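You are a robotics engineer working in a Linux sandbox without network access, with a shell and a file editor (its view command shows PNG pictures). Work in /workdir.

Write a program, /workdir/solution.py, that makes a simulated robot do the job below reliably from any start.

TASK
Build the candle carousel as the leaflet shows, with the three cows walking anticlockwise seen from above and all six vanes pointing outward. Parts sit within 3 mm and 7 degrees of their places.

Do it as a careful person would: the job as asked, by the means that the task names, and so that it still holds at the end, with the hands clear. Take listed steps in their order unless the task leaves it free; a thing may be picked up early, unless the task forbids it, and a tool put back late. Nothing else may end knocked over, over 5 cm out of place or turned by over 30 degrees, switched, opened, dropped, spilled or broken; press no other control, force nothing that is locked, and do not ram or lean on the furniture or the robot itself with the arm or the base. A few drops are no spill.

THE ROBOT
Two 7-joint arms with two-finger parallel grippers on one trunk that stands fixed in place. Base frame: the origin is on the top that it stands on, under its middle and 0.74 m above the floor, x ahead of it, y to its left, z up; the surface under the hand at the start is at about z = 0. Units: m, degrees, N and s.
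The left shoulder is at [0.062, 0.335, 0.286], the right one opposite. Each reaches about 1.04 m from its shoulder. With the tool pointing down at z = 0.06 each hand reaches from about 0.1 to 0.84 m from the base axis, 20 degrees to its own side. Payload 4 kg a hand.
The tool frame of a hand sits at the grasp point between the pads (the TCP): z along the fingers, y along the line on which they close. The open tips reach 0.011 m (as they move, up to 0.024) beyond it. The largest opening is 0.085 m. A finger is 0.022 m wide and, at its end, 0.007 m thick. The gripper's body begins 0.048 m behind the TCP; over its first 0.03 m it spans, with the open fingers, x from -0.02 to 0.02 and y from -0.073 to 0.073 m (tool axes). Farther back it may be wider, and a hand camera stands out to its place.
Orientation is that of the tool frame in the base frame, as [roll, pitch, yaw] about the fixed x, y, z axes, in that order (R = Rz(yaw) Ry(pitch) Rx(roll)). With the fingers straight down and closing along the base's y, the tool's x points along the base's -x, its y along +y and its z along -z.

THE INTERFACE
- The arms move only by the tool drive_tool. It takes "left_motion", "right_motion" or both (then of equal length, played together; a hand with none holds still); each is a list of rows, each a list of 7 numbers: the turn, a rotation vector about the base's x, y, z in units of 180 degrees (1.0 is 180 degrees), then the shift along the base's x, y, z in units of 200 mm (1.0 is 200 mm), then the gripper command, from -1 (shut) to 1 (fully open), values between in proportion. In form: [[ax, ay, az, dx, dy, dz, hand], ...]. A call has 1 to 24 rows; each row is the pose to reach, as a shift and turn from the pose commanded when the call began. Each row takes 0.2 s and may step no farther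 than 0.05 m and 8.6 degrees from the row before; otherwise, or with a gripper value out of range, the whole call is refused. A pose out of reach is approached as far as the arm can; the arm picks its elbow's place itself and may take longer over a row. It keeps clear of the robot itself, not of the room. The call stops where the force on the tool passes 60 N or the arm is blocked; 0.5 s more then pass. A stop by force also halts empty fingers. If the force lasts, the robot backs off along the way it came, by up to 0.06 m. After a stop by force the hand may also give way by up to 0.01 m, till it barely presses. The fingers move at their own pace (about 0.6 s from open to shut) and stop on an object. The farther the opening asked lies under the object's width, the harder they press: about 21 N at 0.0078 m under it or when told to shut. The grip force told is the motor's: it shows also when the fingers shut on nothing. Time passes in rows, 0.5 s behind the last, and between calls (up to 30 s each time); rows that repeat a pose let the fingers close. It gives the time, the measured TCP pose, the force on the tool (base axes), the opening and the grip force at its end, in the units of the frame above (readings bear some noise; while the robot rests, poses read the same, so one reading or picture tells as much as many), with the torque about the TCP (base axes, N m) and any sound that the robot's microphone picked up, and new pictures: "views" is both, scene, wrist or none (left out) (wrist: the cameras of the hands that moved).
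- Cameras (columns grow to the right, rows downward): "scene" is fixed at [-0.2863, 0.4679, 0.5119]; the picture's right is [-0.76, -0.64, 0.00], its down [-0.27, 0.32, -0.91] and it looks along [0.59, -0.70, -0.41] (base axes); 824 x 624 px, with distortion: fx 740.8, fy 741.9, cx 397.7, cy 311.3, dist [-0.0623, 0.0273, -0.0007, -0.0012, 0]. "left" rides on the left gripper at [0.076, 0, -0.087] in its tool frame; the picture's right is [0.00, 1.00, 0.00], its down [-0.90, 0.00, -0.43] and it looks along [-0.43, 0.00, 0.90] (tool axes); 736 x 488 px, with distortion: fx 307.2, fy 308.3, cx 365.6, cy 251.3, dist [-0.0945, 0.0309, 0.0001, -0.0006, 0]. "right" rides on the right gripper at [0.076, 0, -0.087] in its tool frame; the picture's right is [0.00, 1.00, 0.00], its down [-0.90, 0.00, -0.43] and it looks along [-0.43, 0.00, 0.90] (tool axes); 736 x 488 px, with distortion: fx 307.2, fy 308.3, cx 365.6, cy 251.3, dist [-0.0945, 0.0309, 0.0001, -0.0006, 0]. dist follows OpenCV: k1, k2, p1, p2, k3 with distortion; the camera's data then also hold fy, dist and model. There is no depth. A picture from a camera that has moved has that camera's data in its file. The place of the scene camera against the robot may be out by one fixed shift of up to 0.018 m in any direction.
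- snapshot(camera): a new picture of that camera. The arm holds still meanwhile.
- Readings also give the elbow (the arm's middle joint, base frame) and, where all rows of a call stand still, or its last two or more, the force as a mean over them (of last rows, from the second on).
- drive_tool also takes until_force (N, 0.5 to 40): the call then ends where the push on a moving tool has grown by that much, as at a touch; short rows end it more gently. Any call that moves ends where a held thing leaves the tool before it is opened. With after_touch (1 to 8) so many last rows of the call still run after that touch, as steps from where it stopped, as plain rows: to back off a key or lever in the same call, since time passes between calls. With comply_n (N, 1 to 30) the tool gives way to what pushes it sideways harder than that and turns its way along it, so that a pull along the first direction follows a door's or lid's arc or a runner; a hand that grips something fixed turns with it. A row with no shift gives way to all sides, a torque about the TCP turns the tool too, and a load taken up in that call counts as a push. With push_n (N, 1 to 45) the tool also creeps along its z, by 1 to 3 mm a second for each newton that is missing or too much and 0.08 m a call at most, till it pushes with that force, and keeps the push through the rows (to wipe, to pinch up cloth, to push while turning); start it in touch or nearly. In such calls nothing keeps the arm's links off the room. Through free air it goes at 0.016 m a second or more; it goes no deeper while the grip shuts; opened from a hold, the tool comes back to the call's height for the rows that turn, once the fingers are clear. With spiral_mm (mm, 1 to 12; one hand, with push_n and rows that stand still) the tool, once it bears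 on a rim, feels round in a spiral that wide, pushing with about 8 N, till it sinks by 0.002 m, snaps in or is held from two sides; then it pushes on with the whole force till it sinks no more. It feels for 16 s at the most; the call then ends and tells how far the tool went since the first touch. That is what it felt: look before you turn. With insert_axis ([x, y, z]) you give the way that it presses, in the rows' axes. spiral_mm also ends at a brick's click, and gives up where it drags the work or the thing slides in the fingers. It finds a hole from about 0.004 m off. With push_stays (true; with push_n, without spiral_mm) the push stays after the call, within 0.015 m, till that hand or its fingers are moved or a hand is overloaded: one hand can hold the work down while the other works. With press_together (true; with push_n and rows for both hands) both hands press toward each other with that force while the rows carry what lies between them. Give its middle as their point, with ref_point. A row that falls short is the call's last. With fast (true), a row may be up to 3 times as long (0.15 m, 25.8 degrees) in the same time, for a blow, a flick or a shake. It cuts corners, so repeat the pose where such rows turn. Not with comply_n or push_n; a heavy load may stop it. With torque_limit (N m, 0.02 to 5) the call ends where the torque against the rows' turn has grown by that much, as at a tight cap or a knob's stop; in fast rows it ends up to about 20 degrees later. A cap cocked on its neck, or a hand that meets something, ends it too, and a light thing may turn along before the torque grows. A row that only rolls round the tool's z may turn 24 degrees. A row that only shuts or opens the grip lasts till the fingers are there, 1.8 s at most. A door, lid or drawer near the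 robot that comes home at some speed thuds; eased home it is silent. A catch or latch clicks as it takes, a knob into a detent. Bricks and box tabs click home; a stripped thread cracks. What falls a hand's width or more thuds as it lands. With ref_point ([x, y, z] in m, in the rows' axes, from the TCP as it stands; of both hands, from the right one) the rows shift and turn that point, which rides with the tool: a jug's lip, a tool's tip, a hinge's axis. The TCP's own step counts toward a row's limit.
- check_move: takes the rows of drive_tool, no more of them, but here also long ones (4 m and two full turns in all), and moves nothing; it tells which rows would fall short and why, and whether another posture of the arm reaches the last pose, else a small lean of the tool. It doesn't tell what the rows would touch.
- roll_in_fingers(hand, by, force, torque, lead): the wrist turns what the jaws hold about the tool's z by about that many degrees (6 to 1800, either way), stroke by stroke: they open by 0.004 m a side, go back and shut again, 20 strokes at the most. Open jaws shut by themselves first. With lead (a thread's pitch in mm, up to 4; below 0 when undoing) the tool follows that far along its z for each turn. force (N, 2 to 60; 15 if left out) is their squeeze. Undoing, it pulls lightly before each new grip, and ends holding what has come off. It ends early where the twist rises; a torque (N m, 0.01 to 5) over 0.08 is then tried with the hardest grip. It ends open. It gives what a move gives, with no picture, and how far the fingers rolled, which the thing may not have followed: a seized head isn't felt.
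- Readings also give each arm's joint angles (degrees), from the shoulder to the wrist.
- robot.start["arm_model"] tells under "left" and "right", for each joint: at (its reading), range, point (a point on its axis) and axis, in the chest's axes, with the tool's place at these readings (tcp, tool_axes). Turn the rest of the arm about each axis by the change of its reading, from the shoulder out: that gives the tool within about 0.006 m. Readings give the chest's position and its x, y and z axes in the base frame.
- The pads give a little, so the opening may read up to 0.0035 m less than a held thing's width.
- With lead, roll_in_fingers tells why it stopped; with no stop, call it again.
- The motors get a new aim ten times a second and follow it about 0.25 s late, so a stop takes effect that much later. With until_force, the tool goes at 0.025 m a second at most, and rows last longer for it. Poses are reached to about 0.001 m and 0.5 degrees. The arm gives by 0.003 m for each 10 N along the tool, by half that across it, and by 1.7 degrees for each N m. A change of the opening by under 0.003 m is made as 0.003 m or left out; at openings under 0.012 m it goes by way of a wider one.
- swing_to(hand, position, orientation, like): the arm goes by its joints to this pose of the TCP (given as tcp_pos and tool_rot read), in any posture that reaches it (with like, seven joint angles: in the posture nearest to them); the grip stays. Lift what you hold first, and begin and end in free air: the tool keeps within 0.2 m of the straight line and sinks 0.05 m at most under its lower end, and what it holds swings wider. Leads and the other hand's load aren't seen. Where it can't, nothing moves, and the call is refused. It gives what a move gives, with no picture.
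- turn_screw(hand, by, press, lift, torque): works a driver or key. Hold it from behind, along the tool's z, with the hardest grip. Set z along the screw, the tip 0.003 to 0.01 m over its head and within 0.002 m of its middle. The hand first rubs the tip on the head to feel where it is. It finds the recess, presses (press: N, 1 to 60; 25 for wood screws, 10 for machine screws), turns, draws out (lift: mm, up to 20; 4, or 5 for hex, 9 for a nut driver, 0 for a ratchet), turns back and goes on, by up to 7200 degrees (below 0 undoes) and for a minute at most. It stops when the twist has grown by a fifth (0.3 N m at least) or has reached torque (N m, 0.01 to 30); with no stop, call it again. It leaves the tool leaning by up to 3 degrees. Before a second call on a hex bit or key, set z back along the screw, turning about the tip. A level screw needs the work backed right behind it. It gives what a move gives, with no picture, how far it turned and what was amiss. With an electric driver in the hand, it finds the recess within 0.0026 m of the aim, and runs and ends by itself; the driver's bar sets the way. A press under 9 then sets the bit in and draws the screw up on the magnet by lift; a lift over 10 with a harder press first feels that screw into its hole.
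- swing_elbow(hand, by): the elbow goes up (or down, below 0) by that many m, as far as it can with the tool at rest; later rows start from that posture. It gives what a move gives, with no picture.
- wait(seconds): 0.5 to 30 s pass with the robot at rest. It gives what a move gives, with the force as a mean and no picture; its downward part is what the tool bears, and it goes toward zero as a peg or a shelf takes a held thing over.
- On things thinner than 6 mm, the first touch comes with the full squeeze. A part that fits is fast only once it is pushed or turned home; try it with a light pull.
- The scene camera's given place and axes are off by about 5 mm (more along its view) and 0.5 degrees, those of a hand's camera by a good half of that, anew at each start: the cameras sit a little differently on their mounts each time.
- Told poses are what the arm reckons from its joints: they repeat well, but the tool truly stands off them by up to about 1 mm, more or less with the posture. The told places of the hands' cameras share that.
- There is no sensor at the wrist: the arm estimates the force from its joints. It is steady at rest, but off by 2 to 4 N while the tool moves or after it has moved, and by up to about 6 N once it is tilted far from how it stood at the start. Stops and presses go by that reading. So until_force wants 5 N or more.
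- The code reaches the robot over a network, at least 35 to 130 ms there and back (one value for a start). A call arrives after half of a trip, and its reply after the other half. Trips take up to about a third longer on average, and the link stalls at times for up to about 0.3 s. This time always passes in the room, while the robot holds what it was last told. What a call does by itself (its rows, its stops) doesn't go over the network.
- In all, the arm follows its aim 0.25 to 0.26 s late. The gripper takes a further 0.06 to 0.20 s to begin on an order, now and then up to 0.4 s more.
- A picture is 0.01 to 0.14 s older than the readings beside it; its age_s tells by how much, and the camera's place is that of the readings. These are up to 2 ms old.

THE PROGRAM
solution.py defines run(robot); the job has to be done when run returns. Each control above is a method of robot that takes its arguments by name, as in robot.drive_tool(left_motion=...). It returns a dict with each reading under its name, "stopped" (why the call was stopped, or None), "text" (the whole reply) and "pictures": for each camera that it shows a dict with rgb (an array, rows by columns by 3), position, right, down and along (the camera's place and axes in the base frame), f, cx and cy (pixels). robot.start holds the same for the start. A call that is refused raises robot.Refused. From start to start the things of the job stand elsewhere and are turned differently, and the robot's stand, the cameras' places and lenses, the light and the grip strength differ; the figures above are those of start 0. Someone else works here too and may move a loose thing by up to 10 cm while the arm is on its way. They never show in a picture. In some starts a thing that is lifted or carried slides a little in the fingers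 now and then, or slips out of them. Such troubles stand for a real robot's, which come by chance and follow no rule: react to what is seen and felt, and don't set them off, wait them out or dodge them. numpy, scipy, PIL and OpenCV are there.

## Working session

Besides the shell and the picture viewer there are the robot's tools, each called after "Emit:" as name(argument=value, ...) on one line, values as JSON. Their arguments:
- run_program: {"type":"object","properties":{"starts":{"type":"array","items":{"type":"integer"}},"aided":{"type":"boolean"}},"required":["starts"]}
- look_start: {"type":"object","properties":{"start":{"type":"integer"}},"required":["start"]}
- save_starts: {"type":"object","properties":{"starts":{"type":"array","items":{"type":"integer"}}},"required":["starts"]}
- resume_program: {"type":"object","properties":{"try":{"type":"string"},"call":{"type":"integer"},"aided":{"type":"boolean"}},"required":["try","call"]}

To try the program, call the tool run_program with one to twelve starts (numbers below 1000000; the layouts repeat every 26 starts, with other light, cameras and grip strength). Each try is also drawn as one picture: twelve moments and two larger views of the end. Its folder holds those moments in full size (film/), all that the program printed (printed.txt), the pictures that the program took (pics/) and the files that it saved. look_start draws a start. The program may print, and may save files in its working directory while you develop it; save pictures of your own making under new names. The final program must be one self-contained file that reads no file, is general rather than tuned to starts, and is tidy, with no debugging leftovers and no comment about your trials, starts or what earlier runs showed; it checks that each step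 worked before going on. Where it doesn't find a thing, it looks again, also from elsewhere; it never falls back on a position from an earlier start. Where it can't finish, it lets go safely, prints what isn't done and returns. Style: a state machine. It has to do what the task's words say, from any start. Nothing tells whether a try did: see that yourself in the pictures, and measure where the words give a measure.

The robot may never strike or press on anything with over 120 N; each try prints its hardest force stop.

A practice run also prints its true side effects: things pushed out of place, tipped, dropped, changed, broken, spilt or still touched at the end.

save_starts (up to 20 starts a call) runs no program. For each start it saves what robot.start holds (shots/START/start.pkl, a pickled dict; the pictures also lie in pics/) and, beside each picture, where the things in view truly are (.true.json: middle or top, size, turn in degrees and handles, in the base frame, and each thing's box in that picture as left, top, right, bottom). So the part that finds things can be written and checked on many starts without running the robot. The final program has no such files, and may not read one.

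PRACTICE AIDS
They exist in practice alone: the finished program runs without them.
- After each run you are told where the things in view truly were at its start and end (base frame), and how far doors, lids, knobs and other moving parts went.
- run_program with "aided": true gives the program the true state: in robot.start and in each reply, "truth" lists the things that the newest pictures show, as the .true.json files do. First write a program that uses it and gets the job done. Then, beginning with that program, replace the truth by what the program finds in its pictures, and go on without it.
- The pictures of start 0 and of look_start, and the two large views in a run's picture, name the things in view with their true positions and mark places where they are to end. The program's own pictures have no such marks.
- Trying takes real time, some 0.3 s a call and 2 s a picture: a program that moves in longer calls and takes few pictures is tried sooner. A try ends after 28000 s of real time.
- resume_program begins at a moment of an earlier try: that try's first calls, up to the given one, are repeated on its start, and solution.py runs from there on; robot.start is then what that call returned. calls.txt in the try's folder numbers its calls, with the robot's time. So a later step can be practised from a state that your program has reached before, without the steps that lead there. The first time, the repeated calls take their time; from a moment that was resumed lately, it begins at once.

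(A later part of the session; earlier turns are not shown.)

```bash
cd /workdir && cat src/d_parts.py src/e_vision.py && cat tmp/t_comp.py && cat dev/replay.py dev/x_dev.py
```

```text
# ------------------------------------------------------------------ the parts of the kit and the things round it

class Kind:
    """What a part looks like and what room it takes, in its own frame, which has z up when it is built in.
    Twins are turns after which it looks much the same."""

    def __init__(self, name, pieces, marks=(), solids=None, symmetry=1, twins=()):
        self.name, self.shape, self.symmetry, self.twins = name, Shape(pieces, marks), symmetry, twins
        self.solids = solids or join(block(points.min(0), points.max(0)) for _, points in pieces)


class Thing:
    """A thing at a place. Support and cover tell how well its edges and its colours fitted when it was found."""

    def __init__(self, kind, place):
        self.kind, self.shape, self.place = kind, kind.shape, place
        self.support = self.cover = self.score = 0.0

    @property
    def middle(self):
        return apply(self.place, self.shape.middle)

    def solids(self):
        return self.kind.solids.at(self.place)


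def spot(x, z, length, height):
    return sideways(circle(1, 12) * [length, height] + [x, z], 6)


def hole(half, sides, x, y, z, phase=0):
    return flat(polygon(half, sides, (x, y), phase), z)


def column(radius, low, high):
    return disc(radius * MM, low * MM, high * MM, 8)


BASE_TOP, SOCKET_RADIUS = 18, 69
BASE = Kind("base", [(DARK, prism(polygon(83, 12), 0, BASE_TOP))],
            [hole(3.25, 8, 0, 0, BASE_TOP)]
            + [mark for r in (SOCKET_RADIUS, -SOCKET_RADIUS) for mark in (
                hole(5.15, 8, r, 0, BASE_TOP), hole(7.5, 8, 0, r, BASE_TOP), flat(circle(12.5, 24, (0, r)), BASE_TOP + 0.3))],
            disc(83 * MM, 0, BASE_TOP * MM), 2)

PLATTER_TOP, SPINDLE_TOP, SLOT_RADIUS = 9.5, 142, 31
PLATTER = Kind("platter", [(LIGHT, prism(circle(49.85, 48), 0, PLATTER_TOP)),
                           (LIGHT, lathe((4, PLATTER_TOP), (4, SPINDLE_TOP - 0.7), (3.3, SPINDLE_TOP)))],
               [apply(turn(Z, a), flat(oblong(3.3, 7.3) + [SLOT_RADIUS, 0], PLATTER_TOP)) for a in (0, 120, 240)],
               disc(49.5 * MM, 0, PLATTER_TOP * MM) + column(4, -16, SPINDLE_TOP), 3)

COW = Kind("cow", [(HIDE, sideways([(-18.7, 12.3), (10.4, 12.3), (10.4, 28), (-16.7, 28), (-18.7, 26)], 5.75)),
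                   (HIDE, sideways([(10.4, 18), (17.7, 19.5), (19.8, 27.3), (16.5, 30.2), (10.4, 28)], 5.75)),
                   (WHITE, sideways([(19.8, 27.3), (23.4, 22.7), (21.2, 18.3), (17.7, 19.5)], 6)),
                   (HIDE, sideways([(-18.3, 2.8), (-14.8, 2.8), (-13.8, 12.3), (-18.7, 12.3)], 5.75)),
                   (HIDE, sideways([(5.6, 2.8), (9.2, 2.8), (10.4, 12.3), (4.6, 12.3)], 5.75)),
                   (GREEN, cuboid(-20.8, 14.2, -6.9, 6.9, 0, 2.8)), (GREEN, cuboid(-7, 7, -3, 3, -9, 0)),
                   (WHITE, spot(-9.7, 20.8, 5.2, 3.9)), (WHITE, spot(2.3, 18.5, 3.8, 3.4))],
           twins=[about(-2 * MM * X, turn(Z, 180))])

PILLAR_SHOULDER = 115
PILLAR = Kind("pillar", [(LIGHT, lathe(*profile)) for profile in (
    ((9, 0), (9, 7), (6.5, 10)), ((6.5, 12), (8.45, 16), (6.5, 20)), ((7, 10), (7, 105)), ((6.5, 95), (8.45, 99), (6.5, 103)),
    ((6.5, 104.5), (9, 107), (9, PILLAR_SHOULDER)), ((4.9, PILLAR_SHOULDER), (4.9, 125), (3.9, 126)),
    ((3.9, -11), (4.9, -10), (4.9, 0)))],
    solids=column(4.9, -11, 126) + column(7, 20, 95) + column(9, 0, 20) + column(9, 95, PILLAR_SHOULDER), symmetry=0)

CANDLE = Kind("candle", [(RED, lathe((7, -12), (7, 49.5), (6.4, 52), (4.8, 54), (2, 54.6)))], solids=column(7, -12, 56), symmetry=0,
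              twins=[about(21 * MM * Z, turn(X, 180))])

CROSSBAR = Kind("crossbar", [(DARK, prism(oblong(82, 12, 5.3), 0, 12))],
                [mark for half, x in ((4.95, 0), (5.6, SOCKET_RADIUS), (5.6, -SOCKET_RADIUS))
                 for mark in (hole(half, 8, x, 0, 12), hole(half, 8, x, 0, 0)[::-1])], symmetry=2)

HUB_TOP, VANE_RADIUS = 25, 19
HUB = Kind("hub", [(RED, prism(polygon(27, 6), 0, HUB_TOP))],
           [apply(turn(Z, a), hole(3.2, 4, VANE_RADIUS, 0, HUB_TOP)) for a in range(0, 360, 60)], disc(27 * MM, 0, HUB_TOP * MM, 6), 6,
           [about(HUB_TOP / 2 * MM * Z, turn(X, 180))])

BLADE = shift((0, 0, 10.2 * MM)) @ turn(X, 28)
VANE = Kind("vane", [(LIGHT, cuboid(-4.9, 33.5, -4.8, 4.8, 0, 12.4)), (LIGHT, cuboid(-3, 3, -3, 3, -8.6, 0)),
                     (LIGHT, apply(BLADE, prism(np.array([(22, 8), (63.9, 18), (71.8, 12), (71.8, -12), (63.9, -18), (22, -8)]), -0.95, 0.95)))],
            solids=join([block((-0.0049, -0.0048, 0), (0.0335, 0.0048, 0.0124)), block((-0.003, -0.003, -0.0086), (0.003, 0.003, 0))]
                        + [block((x0 * MM, -w * MM, -MM), (x1 * MM, w * MM, MM)).at(BLADE)
                           for x0, x1, w in ((22, 71.8, 9.5), (32, 71.8, 12), (43, 69, 15), (54, 66, 17.5))]),
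            twins=[about(9 * MM * Z, turn(X, 180)), about(7 * MM * Z, turn(X, 180))])

TRAY_TOP = 23.7
RACK = Kind("vane rack", [(BROWN, prism(oblong(32, 178, 6.5), 0, TRAY_TOP))], symmetry=2)
CANDLE_TRAY = Kind("candle tray", [(BROWN, prism(oblong(62.6, 60, 6.5), 0, TRAY_TOP))], symmetry=2)
PILLAR_TRAY = Kind("pillar tray", [(BROWN, prism(oblong(50, 23, 6.5), 0, TRAY_TOP))], symmetry=2)
STAND = Kind("platter stand", [(BROWN, prism(oblong(35, 35, 6.5), 0, TRAY_TOP))], [hole(3.25, 8, 0, 0, TRAY_TOP)], symmetry=4)
FRAME = Kind("lantern frame", [(BROWN, apply(turn(Z, a), cuboid(24, 56.5, -56.5, 24, 0, 11.8))) for a in range(0, 360, 90)], symmetry=4)
PANE_RACK = Kind("pane rack", [(BROWN, prism(oblong(100, 45, 6.5), 0, 27))], symmetry=2, solids=join([
    block((-0.1, -0.045, 0), (0.1, 0.045, 0.027)), block((-0.085, -0.04, 0), (0.085, 0.05, 0.135)), block((-0.2, 0.05, 0), (0.2, 0.5, 0.2))]))
LEAFLET = Kind("leaflet", [(WHITE, sideways([(0, 0), (160, 277), (160, 0)], 208))],
               solids=block((0, -0.21, -0.01), (0.12, 0.21, 0.325)).at(turn(Y, 30)))


# ------------------------------------------------------------------ pictures and edges

CANVAS = (792, 536)
CENTRE = np.array(CANVAS) / 2
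GAMMA, FAR = 1.9, 2.0
AROUND = unit(np.array(list(itertools.product((-2, -0.5, 0.5, 2), repeat=3))))


class Lens:
    """One hand camera: how to straighten its pictures, and how far off its told place it sits."""

    def __init__(self, picture):
        self.focal = float(picture["f"])
        given = np.array([[picture["f"], 0, picture["cx"]], [0, picture["fy"], picture["cy"]], [0, 0, 1.0]])
        wanted = np.array([[self.focal, 0, CENTRE[0]], [0, self.focal, CENTRE[1]], [0, 0, 1.0]])
        self.maps = cv2.initUndistortRectifyMap(given, np.array(picture["dist"], float), None, wanted, CANVAS, cv2.CV_32FC1)
        height, width = picture["rgb"].shape[:2]
        self.covered = (np.abs(self.maps[0] - width / 2) < width / 2 - 3) & (np.abs(self.maps[1] - height / 2) < height / 2 - 3)
        self.offset = np.eye(4)
        self.table_tone = np.zeros(3)


class View:
    """A straightened picture with the place it was taken from and the robot parts that block it."""

    def __init__(self, lens, picture, blocking):
        self.lens = lens
        self.rgb = cv2.remap(np.ascontiguousarray(picture["rgb"]), *lens.maps, cv2.INTER_CUBIC, borderMode=cv2.BORDER_REPLICATE)
        self.told = frame(picture["along"], np.array(picture["right"], float), picture["position"])
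        self.offset, self.tone_index = np.eye(4), None
        self.range = lens.covered * np.float32(2 * FAR)
        for solid in zip(blocking.poses, blocking.halves, blocking.radii):
            self.block_out(*solid)

    def block_out(self, place, half, radius):
        """Note how far each pixel sees before it meets a rounded box."""
        outline = np.zeros(self.range.shape, np.uint8)
        self.paint(outline, apply(place, np.sign(AROUND) * half + 1.06 * radius * AROUND), 1)
        rows, columns = np.nonzero(outline)
        camera = inverse(place) @ self.pose
        rays = camera[:3, :2] @ (np.array([columns, rows]) - CENTRE[:, None]) / self.lens.focal + camera[:3, 2:3]
        met = ((-np.sign(rays) * (half + radius)[:, None] - camera[:3, 3:]) / rays).max(0)
        self.range[rows, columns] = np.minimum(self.range[rows, columns], met)

    @property
    def pose(self):
        return self.told @ self.lens.offset @ self.offset

    def project(self, points):
        """Pixels and depths of points in the base frame."""
        seen = apply(inverse(self.pose), points)
        depth = np.maximum(seen[..., 2:], 1e-3)
        return seen[..., :2] * (self.lens.focal / depth) + CENTRE, seen[..., 2]

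    def paint(self, image, points, value):
        """Fill the outline of a convex body."""
        pixels, depth = self.project(points)
        if (depth > 0.01).any():
            outline = cv2.convexHull(np.rint(8 * np.clip(pixels[depth > 0.01], -3000, 3000)).astype(np.int32))
            cv2.fillConvexPoly(image, outline, value, shift=3)

    def faces(self, thing):
        """Whether some of a thing may be in the picture."""
        pixel, depth = self.project(apply(thing.place, thing.shape.middle))
        return depth > 0.04 and (np.abs(pixel - CENTRE) < CENTRE + thing.shape.radius * self.lens.focal / depth).all()

    def sees(self, pixels, depth=FAR):
        return sample(self.range, pixels, cv2.INTER_NEAREST) > depth


def sample(image, pixels, how=cv2.INTER_LINEAR):
    """The picture's values at pixels of any array shape; zero outside it."""
    count = pixels[..., 0].size
    rows = np.zeros((-(-count // 256) or 1, 256, 2), "f4")
    rows.reshape(-1, 2)[:count] = pixels.reshape(-1, 2)
    return cv2.remap(image, rows, None, how).reshape(-1, *image.shape[2:])[:count].reshape(pixels.shape[:-1] + image.shape[2:])


class Edges:
    """Points on a thing's visible edges in one view, and the steps in brightness found across them."""

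    def __init__(self, view, shape, place, others, reach, spacing=3.0):
        eye = view.pose[:3, 3]
        own_eye = apply(inverse(place), eye)
        pixel = norm(own_eye - shape.middle) / view.lens.focal
        edge, share = shape.outline(own_eye, pixel * max(spacing, shape.radius / pixel / 30))
        a, b = shape.points[shape.edges[edge]].transpose(1, 0, 2)
        points = a + share[:, None] * (b - a)
        pixels, depth = view.project(apply(place, points))
        keep = np.flatnonzero(view.sees(pixels, depth) & (depth > 0.03))
        keep = keep[~shape.hulls.hide(points[keep], own_eye, -0.05 * MM)]
        for other_shape, other_place in others:
            to_other = inverse(other_place) @ place
            middle = apply(inverse(to_other), other_shape.middle) - own_eye
            sight = points[keep] - own_eye
            share_of_way = np.clip(sight @ middle / (sight * sight).sum(1), 0, 1)
            near = np.flatnonzero(norm(sight * share_of_way[:, None] - middle) < other_shape.radius)
            if len(near):
                hidden = other_shape.hulls.hide(apply(to_other, points[keep[near]] + 1.5 * MM * unit(-sight[near])),
                                                apply(to_other, own_eye), 0.3 * MM)
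                keep = np.delete(keep, near[hidden])
        self.edge, self.share, self.points, self.pixels = edge[keep], share[keep], points[keep], pixels[keep]
        along = unit(view.project(apply(place, self.points + MM * unit(b - a)[keep]))[0] - self.pixels)
        self.normals = along[:, ::-1] * [1, -1]
        self.find_steps(view, along, depth[keep], reach)
        to_camera = inverse(view.pose) @ place
        seen = apply(to_camera, self.points)
        pull = np.column_stack([self.normals, -(self.normals * seen[:, :2]).sum(1) / seen[:, 2]]) * view.lens.focal / seen[:, 2:]
        self.by_camera = -np.hstack([np.cross(seen, pull), pull])
        pull = pull @ to_camera[:3, :3]
        self.by_thing = np.hstack([np.cross(self.points, pull), pull])

    def find_steps(self, view, along, depth, reach):
        steps = np.arange(-reach - 2, reach + 2.1, 0.5)
        pixels = (self.pixels[:, None, None] + steps[:, None, None] * self.normals[:, None, None]
                  + np.array([-1.3, 0, 1.3])[:, None] * along[:, None, None])
        profile = sample(view.rgb, pixels).mean(2, dtype="f4") ** GAMMA
        size = norm(profile[:, 4:] + profile[:, 3:-1] - profile[:, 1:-3] - profile[:, :-4]) / 3
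        before, peak, after = size[:, :-2], size[:, 1:-1], size[:, 2:]
        brightness = (profile[:, 3:-3].mean(2) + 30) ** (1 / GAMMA)
        contrast = peak / (GAMMA * brightness ** (GAMMA - 1)) / (1.6 + 0.02 * brightness)
        free = view.sees(pixels[:, 3:-3, 1], depth[:, None])
        self.strengths = ((peak > before) & (peak >= after) & free) * contrast ** 3 / (1 + contrast ** 3)
        self.offsets = steps[3:-3] + 0.25 * (before - after) / np.minimum(before + after - 2 * peak, -1e-6)

    def match(self, moved, blur):
        """Where the points are drawn to, and how firmly, if they have moved by so many pixels."""
        weights = self.strengths * np.exp(-0.5 * np.minimum(((self.offsets - moved[:, None]) / blur) ** 2, 50))
        total = weights.sum(1) + 1e-9
        return (weights * self.offsets).sum(1) / total, total / (total + 0.25)


class Belief:
    """How far a thing may be from a place: degrees about and metres along the given axes."""

    def __init__(self, place, turns, shifts, axes=None):
        self.place, self.axes = place, shift(place[:3, 3]) if axes is None else axes
        self.spread = np.r_[np.radians(turns) * np.ones(3), np.multiply(shifts, np.ones(3))]
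        t = inverse(self.axes) @ place
        carry = np.block([[t[:3, :3], np.zeros((3, 3))], [np.cross(np.eye(3), t[:3, 3]) @ t[:3, :3], t[:3, :3]]])
        self.whiten = carry / self.spread[:, None]

    def miss(self, places):
        t = inverse(self.axes) @ places @ inverse(self.place) @ self.axes
        return np.concatenate([rotation_vector(t), t[..., :3, 3]], -1) / self.spread

    def varied(self, places, spread, random):
        """The places, each moved at random along the axes as they ride with it."""
        axes = inverse(self.place) @ self.axes
        moves = twists(random.normal(size=(len(places), 6)) * np.minimum(spread, self.spread))
        level_axes = places @ axes
        level_axes[:, :3, :3] = self.axes[:3, :3]
        return level_axes @ moves @ np.linalg.inv(level_axes) @ places


POSTURE_ERROR = Belief(np.eye(4), 0.1, 0.6 * MM)
MOUNT_ERROR = Belief(np.eye(4), 0.4, 3 * MM)
ROUGH = ((8, 3.0), (5, 2.0), (3, 1.2), (2, 0.7), (2, 0.5))
FINE = ROUGH[2:]


def fit(things, beliefs, views, others=(), stages=FINE, loose_views=(), loose_lenses=False):
    """Move the things till their edges lie on those in the pictures. A thing's support is the share of
    its edges that found one; the least of them is returned."""
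    for view in loose_views:
        view.offset = np.eye(4)
    lenses = list(dict.fromkeys(view.lens for view in views)) if loose_lenses else []
    cameras = list(loose_views) + lenses
    slots = {owner: slice(6 * i, 6 * i + 6) for i, owner in enumerate(list(things) + cameras)}
    for reach, blur in stages:
        base, lean = np.zeros((6 * len(slots),) * 2), np.zeros(6 * len(slots))
        priors = [(thing, belief, thing.place) for thing, belief in zip(things, beliefs)]
        priors += [(camera, MOUNT_ERROR if camera in lenses else POSTURE_ERROR, camera.offset) for camera in cameras]
        for owner, belief, place in priors:
            base[slots[owner], slots[owner]] = belief.whiten.T @ belief.whiten
            lean[slots[owner]] = -belief.whiten.T @ belief.miss(place)
        found = []
        for thing, view in itertools.product(things, views):
            if view.faces(thing):
                edges = Edges(view, thing.shape, thing.place, [(t.shape, t.place) for t in (*things, *others) if t is not thing], reach)
                owners = [thing] + [camera for camera in (view, view.lens) if camera in slots]
                found.append((thing, edges, np.r_[tuple(slots[owner] for owner in owners)],
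                              np.hstack([edges.by_thing] + [edges.by_camera] * (len(owners) - 1))))
        step = np.zeros(len(lean))
        for _ in range(4):
            normal, side = base.copy(), lean.copy()
            for _, edges, index, jacobian in found:
                wanted, weight = edges.match(jacobian @ step[index], blur)
                weighted = jacobian.T * (weight / (0.25 + blur ** 2))
                normal[np.ix_(index, index)] += weighted @ jacobian
                side[index] += weighted @ wanted
            step = np.linalg.solve(normal, side)
        for thing in things:
            thing.place = thing.place @ twist(step[slots[thing]])
        for camera in cameras:
            camera.offset = camera.offset @ twist(step[slots[camera]])
    for thing in things:
        weights = np.concatenate([edges.match(jacobian @ step[index], 0.5)[1] for t, edges, index, jacobian in found if t is thing] + [[]])
        thing.support = weights.sum() / 0.8 / (len(weights) + 8)
    return min(thing.support for thing in things)
exec(open('/workdir/dev/replay.py').read())
import re
HM=[apply(turn(Z,a),hole(3.2,4,VANE_RADIUS,0,HUB_TOP)) for a in range(0,360,60)]
def laden(sc,t):
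    return Kind(t.kind.name,[(c,apply(inverse(t.place)@p.place,pts)) for p in (t,*sc.riders(t)) for c,pts in zip(p.shape.colours,p.shape.pieces)],HM)
cases=[]
for f in sorted(glob.glob('/workdir/runs/01[89]_start*/log.txt')):
    L=open(f).read().splitlines();seat=None
    for i,l in enumerate(L):
        m=re.search(r'CARRY seat (\d+)',l)
        if m: seat=int(m[1])
        if 'ENTER vane' in l: cases.append((f.split('/')[3],int(L[i-1][1:].split()[0]),seat,'rim' in l,L[i-1]))
class H:
    def __init__(s,v): s.look=lambda:v
out=[]
for run,n,seat,rim,l in cases[int(sys.argv[1])::2]:
    b,vs=at_snap(run,n,2);seat=SEATS[seat];sc=b.scene;hub=sc.parent(seat);part=b.holder.part;R=sc.riders(hub)
    if len(R)<2: continue
    def miss(p,h): return (inverse(h@seat.offset)@p)[:2,3]*1e3
    t=time.time();p0,h0=part.place,hub.place;K=laden(sc,hub);t1=time.time()-t
    tr=[Thing(VANE,p0),Thing(K,h0)];bel=[b.holder.belief(1),Belief(h0,(1.5,1.5,5),MM)]
    track(tr,bel,vs,sc.others(part,hub,*R),vs[1:]);c=miss(tr[0].place,tr[1].place);sc_=tr[1].support;h1=tr[1].place;p1=tr[0].place
    riders=[Thing(VANE,h1@inverse(h0)@r.place) for r in R];oth=sc.others(part,hub,*R)+riders
    t2=[Thing(VANE,p1),Thing(HUB,h1)];fit(t2,[bel[0],Belief(h1,0.7,.3*MM)],vs,oth,FINE,vs[1:]);d=miss(t2[0].place,t2[1].place)
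    try: _measure(b,part,[H(v) for v in vs],seat,False)
    except Trouble: pass
    a=miss(part.place,hub.place)
    out.append((rim,len(R),norm(a),norm(c),norm(d),hub.support,sc_,t2[1].support))
    if rim or norm(c)>.9 or norm(d)>.9 or hub.support<.7: print(run[1:],n,len(R),'rim' if rim else 'IN ','now',a,f's{hub.support:.2f} comp',c,f's{sc_:.2f} then',d,f's{t2[1].support:.2f}',rel(h1,hub.place),f'{t1:.2f}s',flush=True)
pickle.dump(out,open(f'/workdir/tmp/comp{sys.argv[1]}.pkl','wb'))
# replay helpers: builder(run,n) from a saved state, views_between(b,run,lo,hi)
import os,sys
__name__='x';exec(open('/workdir/dev/t_fake.py').read().split("Hand.look=")[0]);exec(open('/workdir/dev/draw.py').read())
def builder(run,n):
    d=pickle.load(open(f'/workdir/runs/{run}/state{n:04d}.pkl','rb'))
    class R: start=dict(load_start(0),**d['reading'])
    b=_B[0]=Builder(R);restore(b,d)
    for h in b.hands:
        for m in snaps(run):
            s=pickle.load(open(f'/workdir/runs/{run}/snap{m:04d}.pkl','rb'))
            if s['side']==h.side:
                l=Lens(s['picture']);l.offset,l.table_tone=h.lens.offset,h.lens.table_tone;h.lens=l;break
    return b
def views_between(b,run,lo,hi):
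    vs=[]
    for m in snaps(run):
        if lo<m<=hi:
            d=pickle.load(open(f'/workdir/runs/{run}/snap{m:04d}.pkl','rb'));b.link.reading.update(d['reading'])
            b.link.call=lambda *a,**k:{'pictures':{d['side']:d['picture']}}
            vs.append(b.hands[int(d['side']=='right')].look());vs[-1].n=m
    return vs
def listing(sc):
    for t in sc.things:
        seat=[SEATS.index(s) for s,p in sc.built.items() if p is t]
        if t.kind in PARTS or t.kind is BASE: print(f'  {t.kind.name:9s}',t.middle*1e3,'up',t.place[2,:3],f'yaw {np.degrees(np.arctan2(t.place[1,0],t.place[0,0])):.0f} s{t.support:.2f} c{t.cover:.2f}',seat)
def at_snap(run,n,count=2):
    """builder and views as they were when snapshot n (the last of count) was taken"""
    d=pickle.load(open(f'/workdir/runs/{run}/snap{n:04d}.pkl','rb'))
    class R: start=dict(load_start(0),**d['reading'])
    b=_B[0]=Builder(R);restore(b,d['state']);vs=[]
    for m in range(n-count+1,n+1):
        s=pickle.load(open(f'/workdir/runs/{run}/snap{m:04d}.pkl','rb'));h=b.hands[int(s['side']=='right')]
        l=Lens(s['picture']);l.offset,l.table_tone=h.lens.offset,h.lens.table_tone;h.lens=l
        b.link.call=lambda *a,**k:{'pictures':{s['side']:s['picture']}};vs.append(h.look());vs[-1].age=s['picture'].get('age_s')
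    return b,vs
# development hooks: logging, stored surveys, saved states
import base64,pickle,time,zlib
np.set_printoptions(precision=2,suppress=True,linewidth=200)
KINDS={k.name:k for k in list(globals().values()) if isinstance(k,Kind)}
SEATS=[s for st in STEPS for s in st]
_log=open('log.txt','w');_calls=open('calls.pkl','wb');_t0=time.time();_B=[None];_n=[0]
def LOG(*a):
    print(f"[{_n[0]} {_B[0].link.reading['clock']:.0f}s {time.time()-_t0:.0f}r]",*a,file=_log,flush=True)
_call=Link.call
def call(self,name,**k):
    try: r=_call(self,name,**k)
    except Trouble as t:
        LOG('  REFUSED',name,k,t,[np.degrees(h.joints) for h in _B[0].hands]);raise
    _n[0]+=1;pickle.dump((_n[0],name,k,{a:v for a,v in r.items() if a!='pictures'}),_calls);_calls.flush()
    if name=='snapshot':
        h=[h for h in _B[0].hands if h.side==k['camera']][0]
        pickle.dump(dict(side=h.side,reading={k:v for k,v in self.reading.items() if k not in('pictures','text')},state=state_of(_B[0]),picture=r['pictures'][h.side]),open(f'snap{_n[0]:04d}.pkl','wb'))
    if r.get('stopped'): LOG('  STOPPED',name,r['stopped'],k.get('like',''),[np.degrees(h.joints) for h in _B[0].hands] if name=='swing_to' else '')
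    return r
Link.call=call
def rel(a,b):
    t=inverse(b)@a;return '('+' '.join(f'{x:.1f}' for x in t[:3,3]*1e3)+' / '+' '.join(f'{x:.1f}' for x in np.degrees(rotation_vector(t)))+')'
_sight=Builder.sight
def sight(self,hand,part,*a):
    p=part.place;_in[0]=[]
    try: return _sight(self,hand,part,*a)
    finally: LOG('  sight',part.kind.name,rel(part.place,p),*_in[0]);_in[0]=None
Builder.sight=sight
_track=track;_in=[None]
def track(things,*a):
    _track(things,*a)
    if _in[0] is not None: _in[0].append(f's{things[0].support:.2f}/c{things[0].cover:.2f}'+''.join(f'+{t.support:.2f}' for t in things[1:]))
_measure=Builder.measure
def measure(self,part,hands,seat=None,afresh=True):
    p,q=part.place,seat and self.scene.parent(seat).place
    _in[0]=[]
    try: _measure(self,part,hands,seat,afresh)
    finally: tr,_in[0]=_in[0],None;LOG('  measure' if afresh else '   fine',len(hands),part.kind.name,rel(part.place,p),f's{part.support:.2f}/c{part.cover:.2f}',*(('parent',rel(self.scene.parent(seat).place,q),f's{self.scene.parent(seat).support:.2f} | off',rel(part.place@inverse(self.plan.same),self.scene.goal(seat))) if seat else ()),*(tr if len(tr)>afresh or part.support<.6 else ()))
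Builder.measure=measure
_enter=Builder.enter
def enter(self,gate,aside):
    r=_enter(self,gate,aside);LOG('  ENTER',self.holder.part.kind.name,gate,aside*1e3,'IN' if r else 'rim',rel(self.holder.part.place@inverse(self.plan.same),self.scene.goal(self.plan.seat)));return r
Builder.enter=enter
_drive=Arm.drive;_low=[None]
def drive(self,targets,**o):
    r=_drive(self,targets,**o)
    if _low[0] is not None:
        pl=_B[0].plan;g=_B[0].scene.goal(pl.seat)@pl.same if isinstance(pl,Fitting) else pl.tool if isinstance(pl,Drag) else pl.place
        LOG('   step',((self.part.place if self.part else self.tool)[:3,3]-g[:3,3])*1e3,'lag',(self.tool[:3,3]-self.aim[:3,3])*1e3,'F',self.read('wrist_force')-_low[0])
    return r
Arm.drive=drive
_lower=Hand.lower
def lower(self,*a):
    _low[0]=self.read('wrist_force') if STEPLOG else None
    try: return _lower(self,*a)
    finally: _low[0]=None
Hand.lower=lower;STEPLOG=True
def state_of(b):
    sc=b.scene;ix=sc.things.index
    return dict(wall=sc.wall,things=[(t.kind.name,t.place) for t in sc.things],built={SEATS.index(s):ix(t) for s,t in sc.built.items()},
      lens=[h.lens.offset for h in b.hands],flags={k:getattr(b,k) for k in('to_build','surveyed','passes','setbacks')},tones=[h.lens.table_tone for h in b.hands],
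      hands=[dict(part=ix(h.part) if h.part else None,grasp=h.grasp.columns if h.grasp else None,opening=h.opening,aim=h.aim) for h in b.hands])
def restore(b,d):
    sc=b.scene;sc.wall=d['wall'];sc.things=[Thing(KINDS[n],T) for n,T in d['things']];sc.built={SEATS[i]:sc.things[j] for i,j in d.get('built',{}).items()}
    b.__dict__.update(d.get('flags',{}))
    for h,o,t in zip(b.hands,d['lens'],d['tones']): h.lens.offset,h.lens.table_tone=o,t
    for h,x in zip(b.hands,d.get('hands',())):
        h.opening,h.aim=x['opening'],x['aim']
        if x['part'] is not None: h.part,h.grasp=sc.things[x['part']],Grasps(*x['grasp']);h.load=h.part.kind.solids.at(inverse(h.grasp.tools[0]))
def describe(p):
    if p is None: return ''
    if isinstance(p,Drag): return f'{p.hand.side} {p.part.kind.name} at {p.part.middle*1e3} way {p.way*1e3} cost {p.cost:.2f} z{p.tool[:3,2]}'
    g=p.grasp;s=f'cost {p.cost:.2f} w{g.widths[0]*1e3:.0f} o{g.openings[0]*1e3:.0f} z{g.tools[0][:3,2]} x{g.tools[0][:3,0]} tip{apply(g.tools[0],tip_reach(g.widths[0])*Z)*1e3}'
    if isinstance(p,Pick): s=f'{p.hand.side} {p.part.kind.name}{"" if p.to_build else " ASIDE"} at {p.part.middle*1e3} up{p.part.place[2,:3]} '+s
    if isinstance(p,Fitting): s=f'seat {SEATS.index(p.seat)} '+s
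    return s
def wrap(name):
    f=getattr(Builder,name)
    def g(self):
        LOG(name.upper(),describe(self.plan) if name in('pick','drag','pass_on','carry') else '')
        if name in('choose','examine','survey','recover','finish'):
            pickle.dump(dict(state_of(self),name=name,n=_n[0],reading={k:v for k,v in self.link.reading.items() if k not in('pictures','text')}),open(f'state{_n[0]:04d}.pkl','wb'))
        try: return f(self)
        except Trouble as t: LOG('TROUBLE',t);raise
    setattr(Builder,name,g)
for _s in ('survey','choose','drag','pick','examine','pass_on','carry','insert','square_up','release','lay_down','recover','finish','give_up'):
    if hasattr(Builder,_s): wrap(_s)
def DEV_SKIP(robot): return ()
def run(robot):
    if RESUME:
        st=dict(RESUME['reading']);st.update(robot.start);st['pictures']={s:dict(RESUME['lenses'][s],rgb=np.zeros((488,736,3),'u1')) for s in('left','right')}
        class R:
            start=st;Refused=robot.Refused
            def __getattr__(s,n): return getattr(robot,n)
        b=_B[0]=Builder(R());restore(b,RESUME);_n[0]=RESUME['n'];state=getattr(b,RESUME['name'])
    else:
        b=_B[0]=Builder(robot);key=np.r_[robot.start['left_tcp_pos'],robot.start['right_tcp_pos']]
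        d=min(STOCK,key=lambda d:norm(d['key']-key),default=None)
        if d and norm(d['key']-key)<.002: restore(b,d);state=b.choose
        else: state=b.survey
    for k in DEV_SKIP(robot): [st.clear() for st in STEPS if st and st[0].kind.name==k]
    global MOST_TROUBLES;MOST_TROUBLES=globals().get('DEV_TROUBLES',6)
    b.run(state);LOG('END',len(b.scene.built));print('built',len(b.scene.built),'troubles',b.troubles,'calls',_n[0],f'real {time.time()-_t0:.0f}','MB',__import__('resource').getrusage(0).ru_maxrss//1000)
```

```bash
cd /workdir && cat src/l_plan.py && sed -n 1,200p src/f_colour.py | grep -n "def " 
```

```text
# ------------------------------------------------------------------ choosing grasps, postures and places

PASS_COST = 2.0
HOVER = 4 * MM
TABLE_MIDDLE = np.array([0.28, 0, 0])
Pick = collections.namedtuple("Pick", "cost hand part grasp posture to_build")
Drag = collections.namedtuple("Drag", "cost hand part tool posture way")
Fitting = collections.namedtuple("Fitting", "cost seat same grasp posture")
Meeting = collections.namedtuple("Meeting", "cost grasp giving taking")
Resting = collections.namedtuple("Resting", "cost place posture")


def cheapest(options, count=1, usable=bool):
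    """The cheapest usable one of the first so many options that are not None, or else of the next so many."""
    options, found = filter(None, options), None
    for _ in range(3):
        found = found or next(filter(usable, sorted(itertools.islice(options, count), key=lambda option: option[0])[:4]), None)
    return found


def posture_for(hand, poses, world):
    """The cost of the best posture at the first pose from which straight moves reach the others, and that posture."""
    for q, cost in itertools.islice(zip(*hand.postures(poses[0], world)), 5):
        if hand.follow(q, poses[1:], world) is not None:
            return 0.3 * cost, q
    return None


class Planner:
    def __init__(self, scene, hands):
        self.scene, self.hands = scene, hands
        self.tried, self.watched, self.takers_for = [], [], {}

    def room_for(self, hand, *without):
        """The world of one hand while the other is parked."""
        return self.scene.solids(*without) + hand.other.solids(hand.other.parked(), hand_solids(OPEN), 0.01)

    def next_move(self):
        """What brings the job on: clearing the site and what the carousel would hem in, then fetching a part that is due."""
        scene, kind = self.scene, self.scene.open_seats()[0].kind
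        on_site, due = scene.on_site(), [part for part in scene.loose() if part.kind is kind]
        if not due:
            raise Trouble(f"no {kind.name} was found")
        if len(on_site) > 1 or on_site and on_site[0] not in due:
            return self.fetch(on_site, False)
        return self.fetch([part for part in scene.loose() if part not in due and self.hemmed_in(part)], False) or self.fetch(on_site or due, True)

    def hemmed_in(self, part):
        """Whether a part lies so near the base that it will be hard to get at when its turn comes."""
        if norm(part.middle - self.scene.of(BASE)[0].middle) > 0.18:
            return False
        fixed = self.scene.solids(*self.scene.loose())
        now, later = (self.pick_costs(part, world).min() for world in (fixed, fixed + self.scene.carousel(part.kind)))
        return later > 1.9 and (later > now + 0.5 or np.isinf(now))

    def fetch(self, parts, to_build):
        """The pick that gets hold of one of these parts, or else the pick or drag that helps to free one."""
        scene, centre = self.scene, self.scene.of(BASE)[0].middle
        covering = [other for part in parts for other in scene.lying_on(part)]
        free = sorted((part for part in parts if not scene.lying_on(part)),
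                      key=lambda part: self.pick_costs(part, scene.solids(part)).min() + 10 * norm(part.middle - centre))
        hindering = (other for part in parts for other in self.hindering(part, to_build))
        return (cheapest((self.pick(part, to_build) for part in free), 2)
                or cheapest(self.pick(part, False) for part in itertools.chain(covering, hindering, parts))
                or cheapest(map(self.drag, covering + parts)))

    def hindering(self, part, to_build):
        """The loose neighbours of a part without which it could be picked up."""
        things = self.scene.things
        near = [other for other in self.scene.loose() if other is not part and clearance(part.kind.solids, part.place, other.solids(), 0.1)[0] < 0.08]
        for other in sorted(near, key=lambda other: norm(other.middle - part.middle)):
            self.scene.things = [thing for thing in things if thing is not other]
            freed = self.pick(part, to_build)
            self.scene.things = things
            if freed:
                yield other

    def goals(self, part):
        return [(seat, same) for seat in self.scene.open_seats() if seat.kind is part.kind for same in same_places(part.kind)]

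    def fitting_costs(self, part, grasps):
        """For each goal and grasp, what speaks against building the part in so."""
        goals, world = self.goals(part), self.scene.solids(part)
        costs = np.full((len(goals), len(grasps)), np.inf)
        for row, (seat, same) in zip(costs, goals):
            row[grasps.final] = grasps[grasps.final].building(part.kind, self.scene.goal(seat) @ same, world)
        return costs

    def takers(self, part):
        """Grasps worth passing the part to, and for each hand what it costs to build it in by way of each."""
        key = part.kind, len(self.scene.built)
        if key not in self.takers_for:
            grasps, world = grasps_of(part.kind), self.scene.solids(part)
            final = grasps[grasps.final]
            costs = final.costs + np.min([final.building(part.kind, self.scene.goal(seat), world) for seat in self.scene.open_seats()], 0)
            last = final[final.best(costs, 3, 60)]
            takers = last + grasps[grasps.best(grasps.costs, 1)]
            rests = np.full((2, len(takers)), np.inf)
            for side, i in itertools.product(range(2), range(len(last))):
                fitting = self.fitting(self.hands[side], part, last[i])
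                rests[side, i] = fitting.cost if fitting else np.inf
            steps = takers.passing(takers) + takers.costs + PASS_COST
            for _ in range(2):
                rests = np.minimum(rests, (steps + rests[::-1, None]).min(2))
            self.takers_for[key] = takers, rests + takers.costs + PASS_COST
        return self.takers_for[key]

    def pick_costs(self, part, world):
        grasps = grasps_of(part.kind)
        costs = grasps.costs + grasps.strain(part.place, world)
        tools = part.place @ grasps.tools
        for tool in self.tried:
            costs += 2 * ((norm(tools[:, :3, 3] - tool[:3, 3]) < 0.015) & (np.abs(tools[:, :3, 1] @ tool[:3, 1]) > 0.9)
                          & (tools[:, :3, 2] @ tool[:3, 2] > 0.9))
        return costs

    def pick(self, part, to_build):
        """The best way to pick up a part, with a view to building it in or only to moving it aside."""
        costs = self.pick_costs(part, self.scene.solids(part))
        chosen = grasps_of(part.kind).best(costs, 4, 160)
        grasps, costs = grasps_of(part.kind)[chosen], costs[chosen]

        def option(hand, i, rest, direct):
            tool, world = part.place @ grasps.tools[i], self.room_for(hand, part)
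            entry = way_out(tool, -tool[:3, 2], hand_solids(grasps.openings[i]), self.scene.solids(), STAND_OFF)
            found = posture_for(hand, [entry, tool, shift(0.06 * Z) @ tool], world)
            if found and direct:
                fitting = self.fitting(hand, part, grasps[i])
                found, rest = fitting and found, fitting and fitting.cost
            return found and Pick(costs[i] + found[0] + rest, hand, part, grasps[i], found[1], to_build)

        def best(rests, direct=False):
            order = sorted(np.argwhere(np.isfinite(rests)), key=lambda pair: costs[pair[1]] + rests[pair[0], pair[1]])
            return cheapest((option(self.hands[side], i, rests[side, i], direct) for side, i in order), 10,
                            lambda pick: pick.hand.route(pick.posture, self.room_for(pick.hand), pick.grasp.openings[0]))

        if not to_build or not len(grasps):
            return best(np.zeros((2, len(grasps))))
        plan = best(np.tile(self.fitting_costs(part, grasps).min(0), (2, 1)), True)
        if plan and plan.cost < costs[0] + PASS_COST + 2:
            return plan
        takers, rests = self.takers(part)
        return cheapest([plan, best((grasps.passing(takers) + rests[::-1, None]).min(2) + 0.5)], 2)

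    def ways_out(self, part):
        """The best few free ways to slide a part, each with what it will then cost to pick it up."""
        start, beside = part.place, join([self.scene.room()] + [thing.solids() for thing in self.scene.others(part)])
        touch = min(clearance(part.kind.solids, start, beside)[0], 2 * MM) - 1.5 * MM
        ways = [length * level(degrees) for degrees in range(0, 360, 20) for length in (0.025, 0.05, 0.09)]
        ways = [way for way in ways if clearance(part.kind.solids, [shift(k / 8 * way) @ start for k in range(1, 9)], beside).min() > touch]

        def rough(way):
            there = Thing(part.kind, shift(way) @ start)
            return (min(self.pick_costs(there, TABLE + beside).min(), 8) - 30 * clearance(part.kind.solids, there.place, beside, 0.04)[0]
                    + 20 * norm(there.middle - TABLE_MIDDLE))

        def close(way):
            part.place = shift(way) @ start
            pick = self.pick(part, False)
            part.place = start
            return (pick.cost if pick else 8) + 10 * norm(way) + 10 * norm(part.middle + way - TABLE_MIDDLE), way

        return sorted(map(close, sorted(ways, key=rough)[:12]), key=lambda way: way[0])[:4]

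    def drag(self, part):
        """How to draw a part that cannot be gripped to where it can, with the shut fingers pressed on it."""
        scene, pads, world = self.scene, hand_solids(0), self.scene.solids(part)
        leans = [(0, 0)] + list(itertools.product((18, 32), range(0, 360, 45)))
        over = shift(apply(part.place, part.shape.pieces[0].mean(0)) + 0.03 * Z)
        tools = np.array([over @ turn(level(about_axis), lean) @ turn(Z, heading) @ turn(X, 180) @ shift(-tip_reach(0) * Z)
                          for lean, about_axis in leans for heading in range(0, 360, 30)])
        for _ in range(6):
            tools[:, 2, 3] -= clearance(pads, tools, part.solids())
        room = np.min([clearance(pads, tools @ shift(-step * Z), world, 0.012) for step in (0, 0.025, STAND_OFF)], 0)

        def options(gain, way):
            gaps = np.min([room] + [clearance(pads, shift(share * way) @ tools, world, 0.012) for share in (0.5, 1)], 0)
            costs = gain + 0.004 / np.maximum(gaps, MM) + (np.arccos(-tools[:, 2, 2].clip(-1, 1)) / 0.5) ** 2
            return [(cost, way, tool, hand) for cost, tool in zip(costs[gaps > 2 * MM], tools[gaps > 2 * MM]) for hand in self.hands]

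        def option(cost, way, tool, hand):
            entry = way_out(tool, -tool[:3, 2], pads, scene.solids(), STAND_OFF)
            found = posture_for(hand, [entry, tool, shift(way) @ tool, shift(way + 0.04 * Z) @ tool], self.room_for(hand, part))
            return found and Drag(cost + found[0], hand, part, tool, found[1], way)

        order = sorted((each for way in self.ways_out(part) for each in options(*way)), key=lambda each: each[0])
        return cheapest(itertools.starmap(option, order), 8, lambda drag: drag.hand.route(drag.posture, self.room_for(drag.hand), 0))

    def fitting(self, hand, part, grasp, now=False):
        """The best seat for a part that is held so, and the posture over it; for now, with a free way there."""
        narrow = Grasps(grasp.tools, grasp.widths, np.minimum(grasp.widths + 4 * MM, OPEN), grasp.costs, grasp.final)
        grasps = grasp + narrow
        goals, costs, world = self.goals(part), self.fitting_costs(part, grasps) + [0, 0.3], self.room_for(hand, part)
        loaded = hand_solids(grasp.widths[0]) + part.kind.solids.at(inverse(grasp.tools[0]))

        def option(k, i):
            seat, same = goals[k]
            tool = self.scene.goal(seat) @ same @ grasp.tools[0]
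            entry = way_out(self.scene.mouths(seat)[0] @ same @ grasp.tools[0], Z, loaded, world, 0.02)
            found = posture_for(hand, [entry, tool, tool @ shift(-STAND_OFF * Z)], world)
            return found and Fitting(costs[k, i] + found[0], seat, same, grasps[i], found[1])

        best = costs.min(1)
        return cheapest((option(k, costs[k].argmin()) for k in np.argsort(best)[:np.isfinite(best).sum()]), 6,
                        lambda fitting: not now or hand.route(fitting.posture, world))

    def passing(self, giver):
        """The best way to pass on the part in a hand."""
        takers, rests = self.takers(giver.part)
        costs = giver.grasp.passing(takers)[0] + rests[self.hands.index(giver.other)]
        return cheapest((self.meeting(giver, takers[i], costs[i]) for i in takers.best(costs, 1, 16)), 3)

    def meeting(self, giver, grasp, cost):
        """Where the hands can meet, low over the work top and with each arm on its own side."""
        taker, world = giver.other, self.scene.solids(giver.part)
        give, take = giver.grasp.tools[0], grasp.tools[0]
        apart = give[:3, 2] - take[:3, 2]
        upward = -give[:3, 2] - take[:3, 2] + 0.05 * give[:3, 0]
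        own = frame(upward, apart, (give[:3, 3] + take[:3, 3]) / 2)
        spots = np.array(list(itertools.product((0.24, 0.32), (-0.1, 0.02, 0.1, 0.18), (0.09, 0.13, 0.18, 0.24, 0.3),
                                                (-35, 0, 35), (-40, -20, 0, 20, 40), (-20, 0, 20))))
        side = 90 if taker.side == "left" else -90
        places = np.array([upright(spot[:3], side + spot[3]) @ turn(X, spot[4]) @ turn(Y, spot[5]) for spot in spots]) @ inverse(own)
        stand_off = take @ shift(-1.6 * STAND_OFF * Z)
        both = join([giver.hand().at(give), giver.hand().at(give @ shift(-STAND_OFF * Z)),
                     hand_solids(grasp.openings[0]).at(take), hand_solids(grasp.openings[0]).at(stand_off)])
        over_base = norm(spots[:, :2] - self.scene.of(BASE)[0].place[:2, 3]) < 0.12
        wishes = 5 * spots[:, 2] + np.abs(spots[:, 3:]) @ [0.004, 0.005, 0.006] + over_base + np.abs(spots[:, 1] - 0.05)
        wishes[clearance(both, places, world, 0.03) < 0.025] = np.inf

        def option(k):
            giving = posture_for(giver, [places[k] @ give, places[k] @ give @ shift(-STAND_OFF * Z)], world + taker.column)
            if giving:
                taking = posture_for(taker, [places[k] @ stand_off, places[k] @ take], world + giver.solids(giving[1], PALM))
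                return taking and Meeting(cost + 0.5 * (wishes[k] + giving[0] + taking[0]), grasp, giving[1], taking[1])

        return cheapest(map(option, np.argsort(wishes)[:min(np.isfinite(wishes).sum(), 80)]), 8,
                        lambda meeting: giver.route(meeting.giving, self.room_for(giver, giver.part)))

    def resting(self, hand):
        """A free place on the work top for the part in a hand, which keeps its lie if the hand is over it; a pillar is tipped over."""
        part, scene = hand.part, self.scene
        loaded, world = hand.hand().at(hand.grasp.tools[0]), self.room_for(hand, part)
        lies = [pose(part.place[:3, :3]) @ shift(-part.shape.middle)]
        if hand.tool[2, 2] > -0.5:
            lies = [align(hand.tool[:3, 2], -Z) @ lies[0]]
        if part.kind is PILLAR and abs(part.place[2, 2]) > 0.5:
            lies = [turn(level(degrees), 65) @ lies[0] for degrees in range(0, 360, 90)]
        lies = [shift((0.1 + MM - clearance(loaded, shift(0.1 * Z) @ lie, TABLE, 1)[0]) * Z) @ lie for lie in lies]
        spots = np.array(list(itertools.product(np.arange(0.12, 0.46, 0.02), np.arange(scene.wall + 0.12, 0.3, 0.02), [0], range(0, 360, 45))))
        places = (np.array([upright(spot[:3], spot[3]) for spot in spots])[:, None] @ np.array(lies)).reshape(-1, 4, 4)
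        standing_about = join([scene.room(), hand.column, hand.other.column] + [thing.solids() for thing in scene.others(part)])
        gaps = clearance(part.kind.solids, places, standing_about, 0.05)
        from_site = norm(places[:, :2, 3] - scene.of(BASE)[0].place[:2, 3])
        costs = 60 * (0.05 - gaps) + 30 * np.maximum(0.19 - from_site, 0) + 3 * norm(places[:, :2, 3] - TABLE_MIDDLE[:2])
        costs[gaps < 0.008] = np.inf
        later = world + scene.carousel()

        def option(k):
            tool, strain = places[k] @ hand.grasp.tools[0], hand.grasp.strain(shift(2 * MM * Z) @ places[k], later, 100)[0]
            found = np.isfinite(strain) and posture_for(hand, [way_out(tool, Z, hand.hand(), world, 0.03), tool, tool @ shift(-STAND_OFF * Z)], world)
            return found and Resting(costs[k] + strain + found[0], places[k], found[1])

        return cheapest(map(option, np.argsort(costs)[:min(np.isfinite(costs).sum(), 400)]), 12, lambda resting: hand.route(resting.posture, world))

    def lookout(self, holder, seat):
        """A posture of the free arm from which its camera sees the held part go into its seat."""
        watcher, part = holder.other, holder.part
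        goal = self.scene.goal(seat)
        lift = part.middle[2] - apply(goal, part.shape.middle)[2]
        seated = shift(-lift * Z) @ holder.tool
        things = self.scene.solids(part)
        swept = join([holder.hand().at(holder.tool), holder.hand().at(seated), hand_solids(holder.grasp.openings[0]).at(seated @ shift(-STAND_OFF * Z))])
        world = things + swept + holder.solids()
        hover = shift((seat.depth + HOVER) * Z)
        centre = goal[:3, 3] + (seat.depth / 2 + HOVER) * Z
        marks = apply(hover @ shift(-lift * Z) @ part.place, part.shape.patches[0][::2])
        weights = 1 / np.maximum(norm(marks - centre), 0.015)
        hiding = Hulls.around(hand_solids(holder.width).at(hover @ seated) + join(thing.solids() for thing in self.scene.others(part)))
        own_sight = unit((apply(hover @ seated, CAMERA[:3, 3]) - centre) * [1, 1, 0])
        tools, wishes = [], []
        earlier = [unit(eye - centre) for watched_seat, eye in self.watched if watched_seat is seat]
        for azimuth, elevation in itertools.product(range(0, 360, 15), (20, 30, 42, 54)):
            way = unit(level(azimuth) + math.tan(math.radians(elevation)) * Z)
            wish = 5 * np.average(hiding.hide(marks, centre + 0.17 * way, 2 * MM), weights=weights)
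            wish += 3 * (way @ own_sight) ** 2 + elevation / (12 if part.kind is HUB else 50) + sum(way @ before > 0.9 for before in earlier)
            for distance, aside, roll in itertools.product((0.14, 0.17, 0.21), ((0, -22), (0, 0), (28, -10), (-28, -10)), range(0, 360, 45)):
                camera = frame(-way, np.cross(Z, way), centre + distance * way) @ turn(Z, roll) @ turn(X, aside[1]) @ turn(Y, aside[0])
                tools.append(camera @ inverse(CAMERA))
                wishes.append(wish + 8 * distance)
        tools = np.array(tools)
        wishes = np.array(wishes) + (np.arccos(-tools[:, 2, 2]) / 1.1) ** 2
        wrists = tools[:, :3, 3] - 0.3 * tools[:, :3, 2]
        own_side = (wrists - centre) @ unit(watcher.kin.shoulder - holder.kin.shoulder)
        wishes += 3 * np.maximum(norm(wrists - watcher.kin.shoulder) - 0.5, 0) + 5 * np.maximum(0.12 - own_side, 0)
        order = np.argsort(wishes)[:3000]
        order = order[clearance(watcher.hand(), tools[order], world, 0.02) > 0.015]

        def option(k):
            found = posture_for(watcher, tools[k:k + 1], world)
            return found and (wishes[k] + found[0], found[1])

        found = cheapest(map(option, order[:600]), 16, lambda found: watcher.route(found[1], watcher.surroundings()))
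        if not found:
            return watcher.parked()
        self.watched.append((seat, apply(watcher.kin.tool_at(found[1]), CAMERA[:3, 3])))
        return found[1]
30:def tones(rgb):
37:def tone_table():
49:def evidence(view, paints, known=(), low=(0, 0), high=CANVAS, above=1.0, depth=FAR):
71:def table_tone(views):
88:    def __init__(self, shape, belief, views, known):
105:    def focus(self, blur):
109:    def __call__(self, places):
124:    def rate(self, thing):
129:def distinct(kind, places, count, apart=0.004):
140:def search(kind, belief, judge, tries):
145:    def rated(places):
166:def recognise(kind, belief, views, known, tries=600):
185:def track(things, beliefs, views, known, loose_views=()):
```

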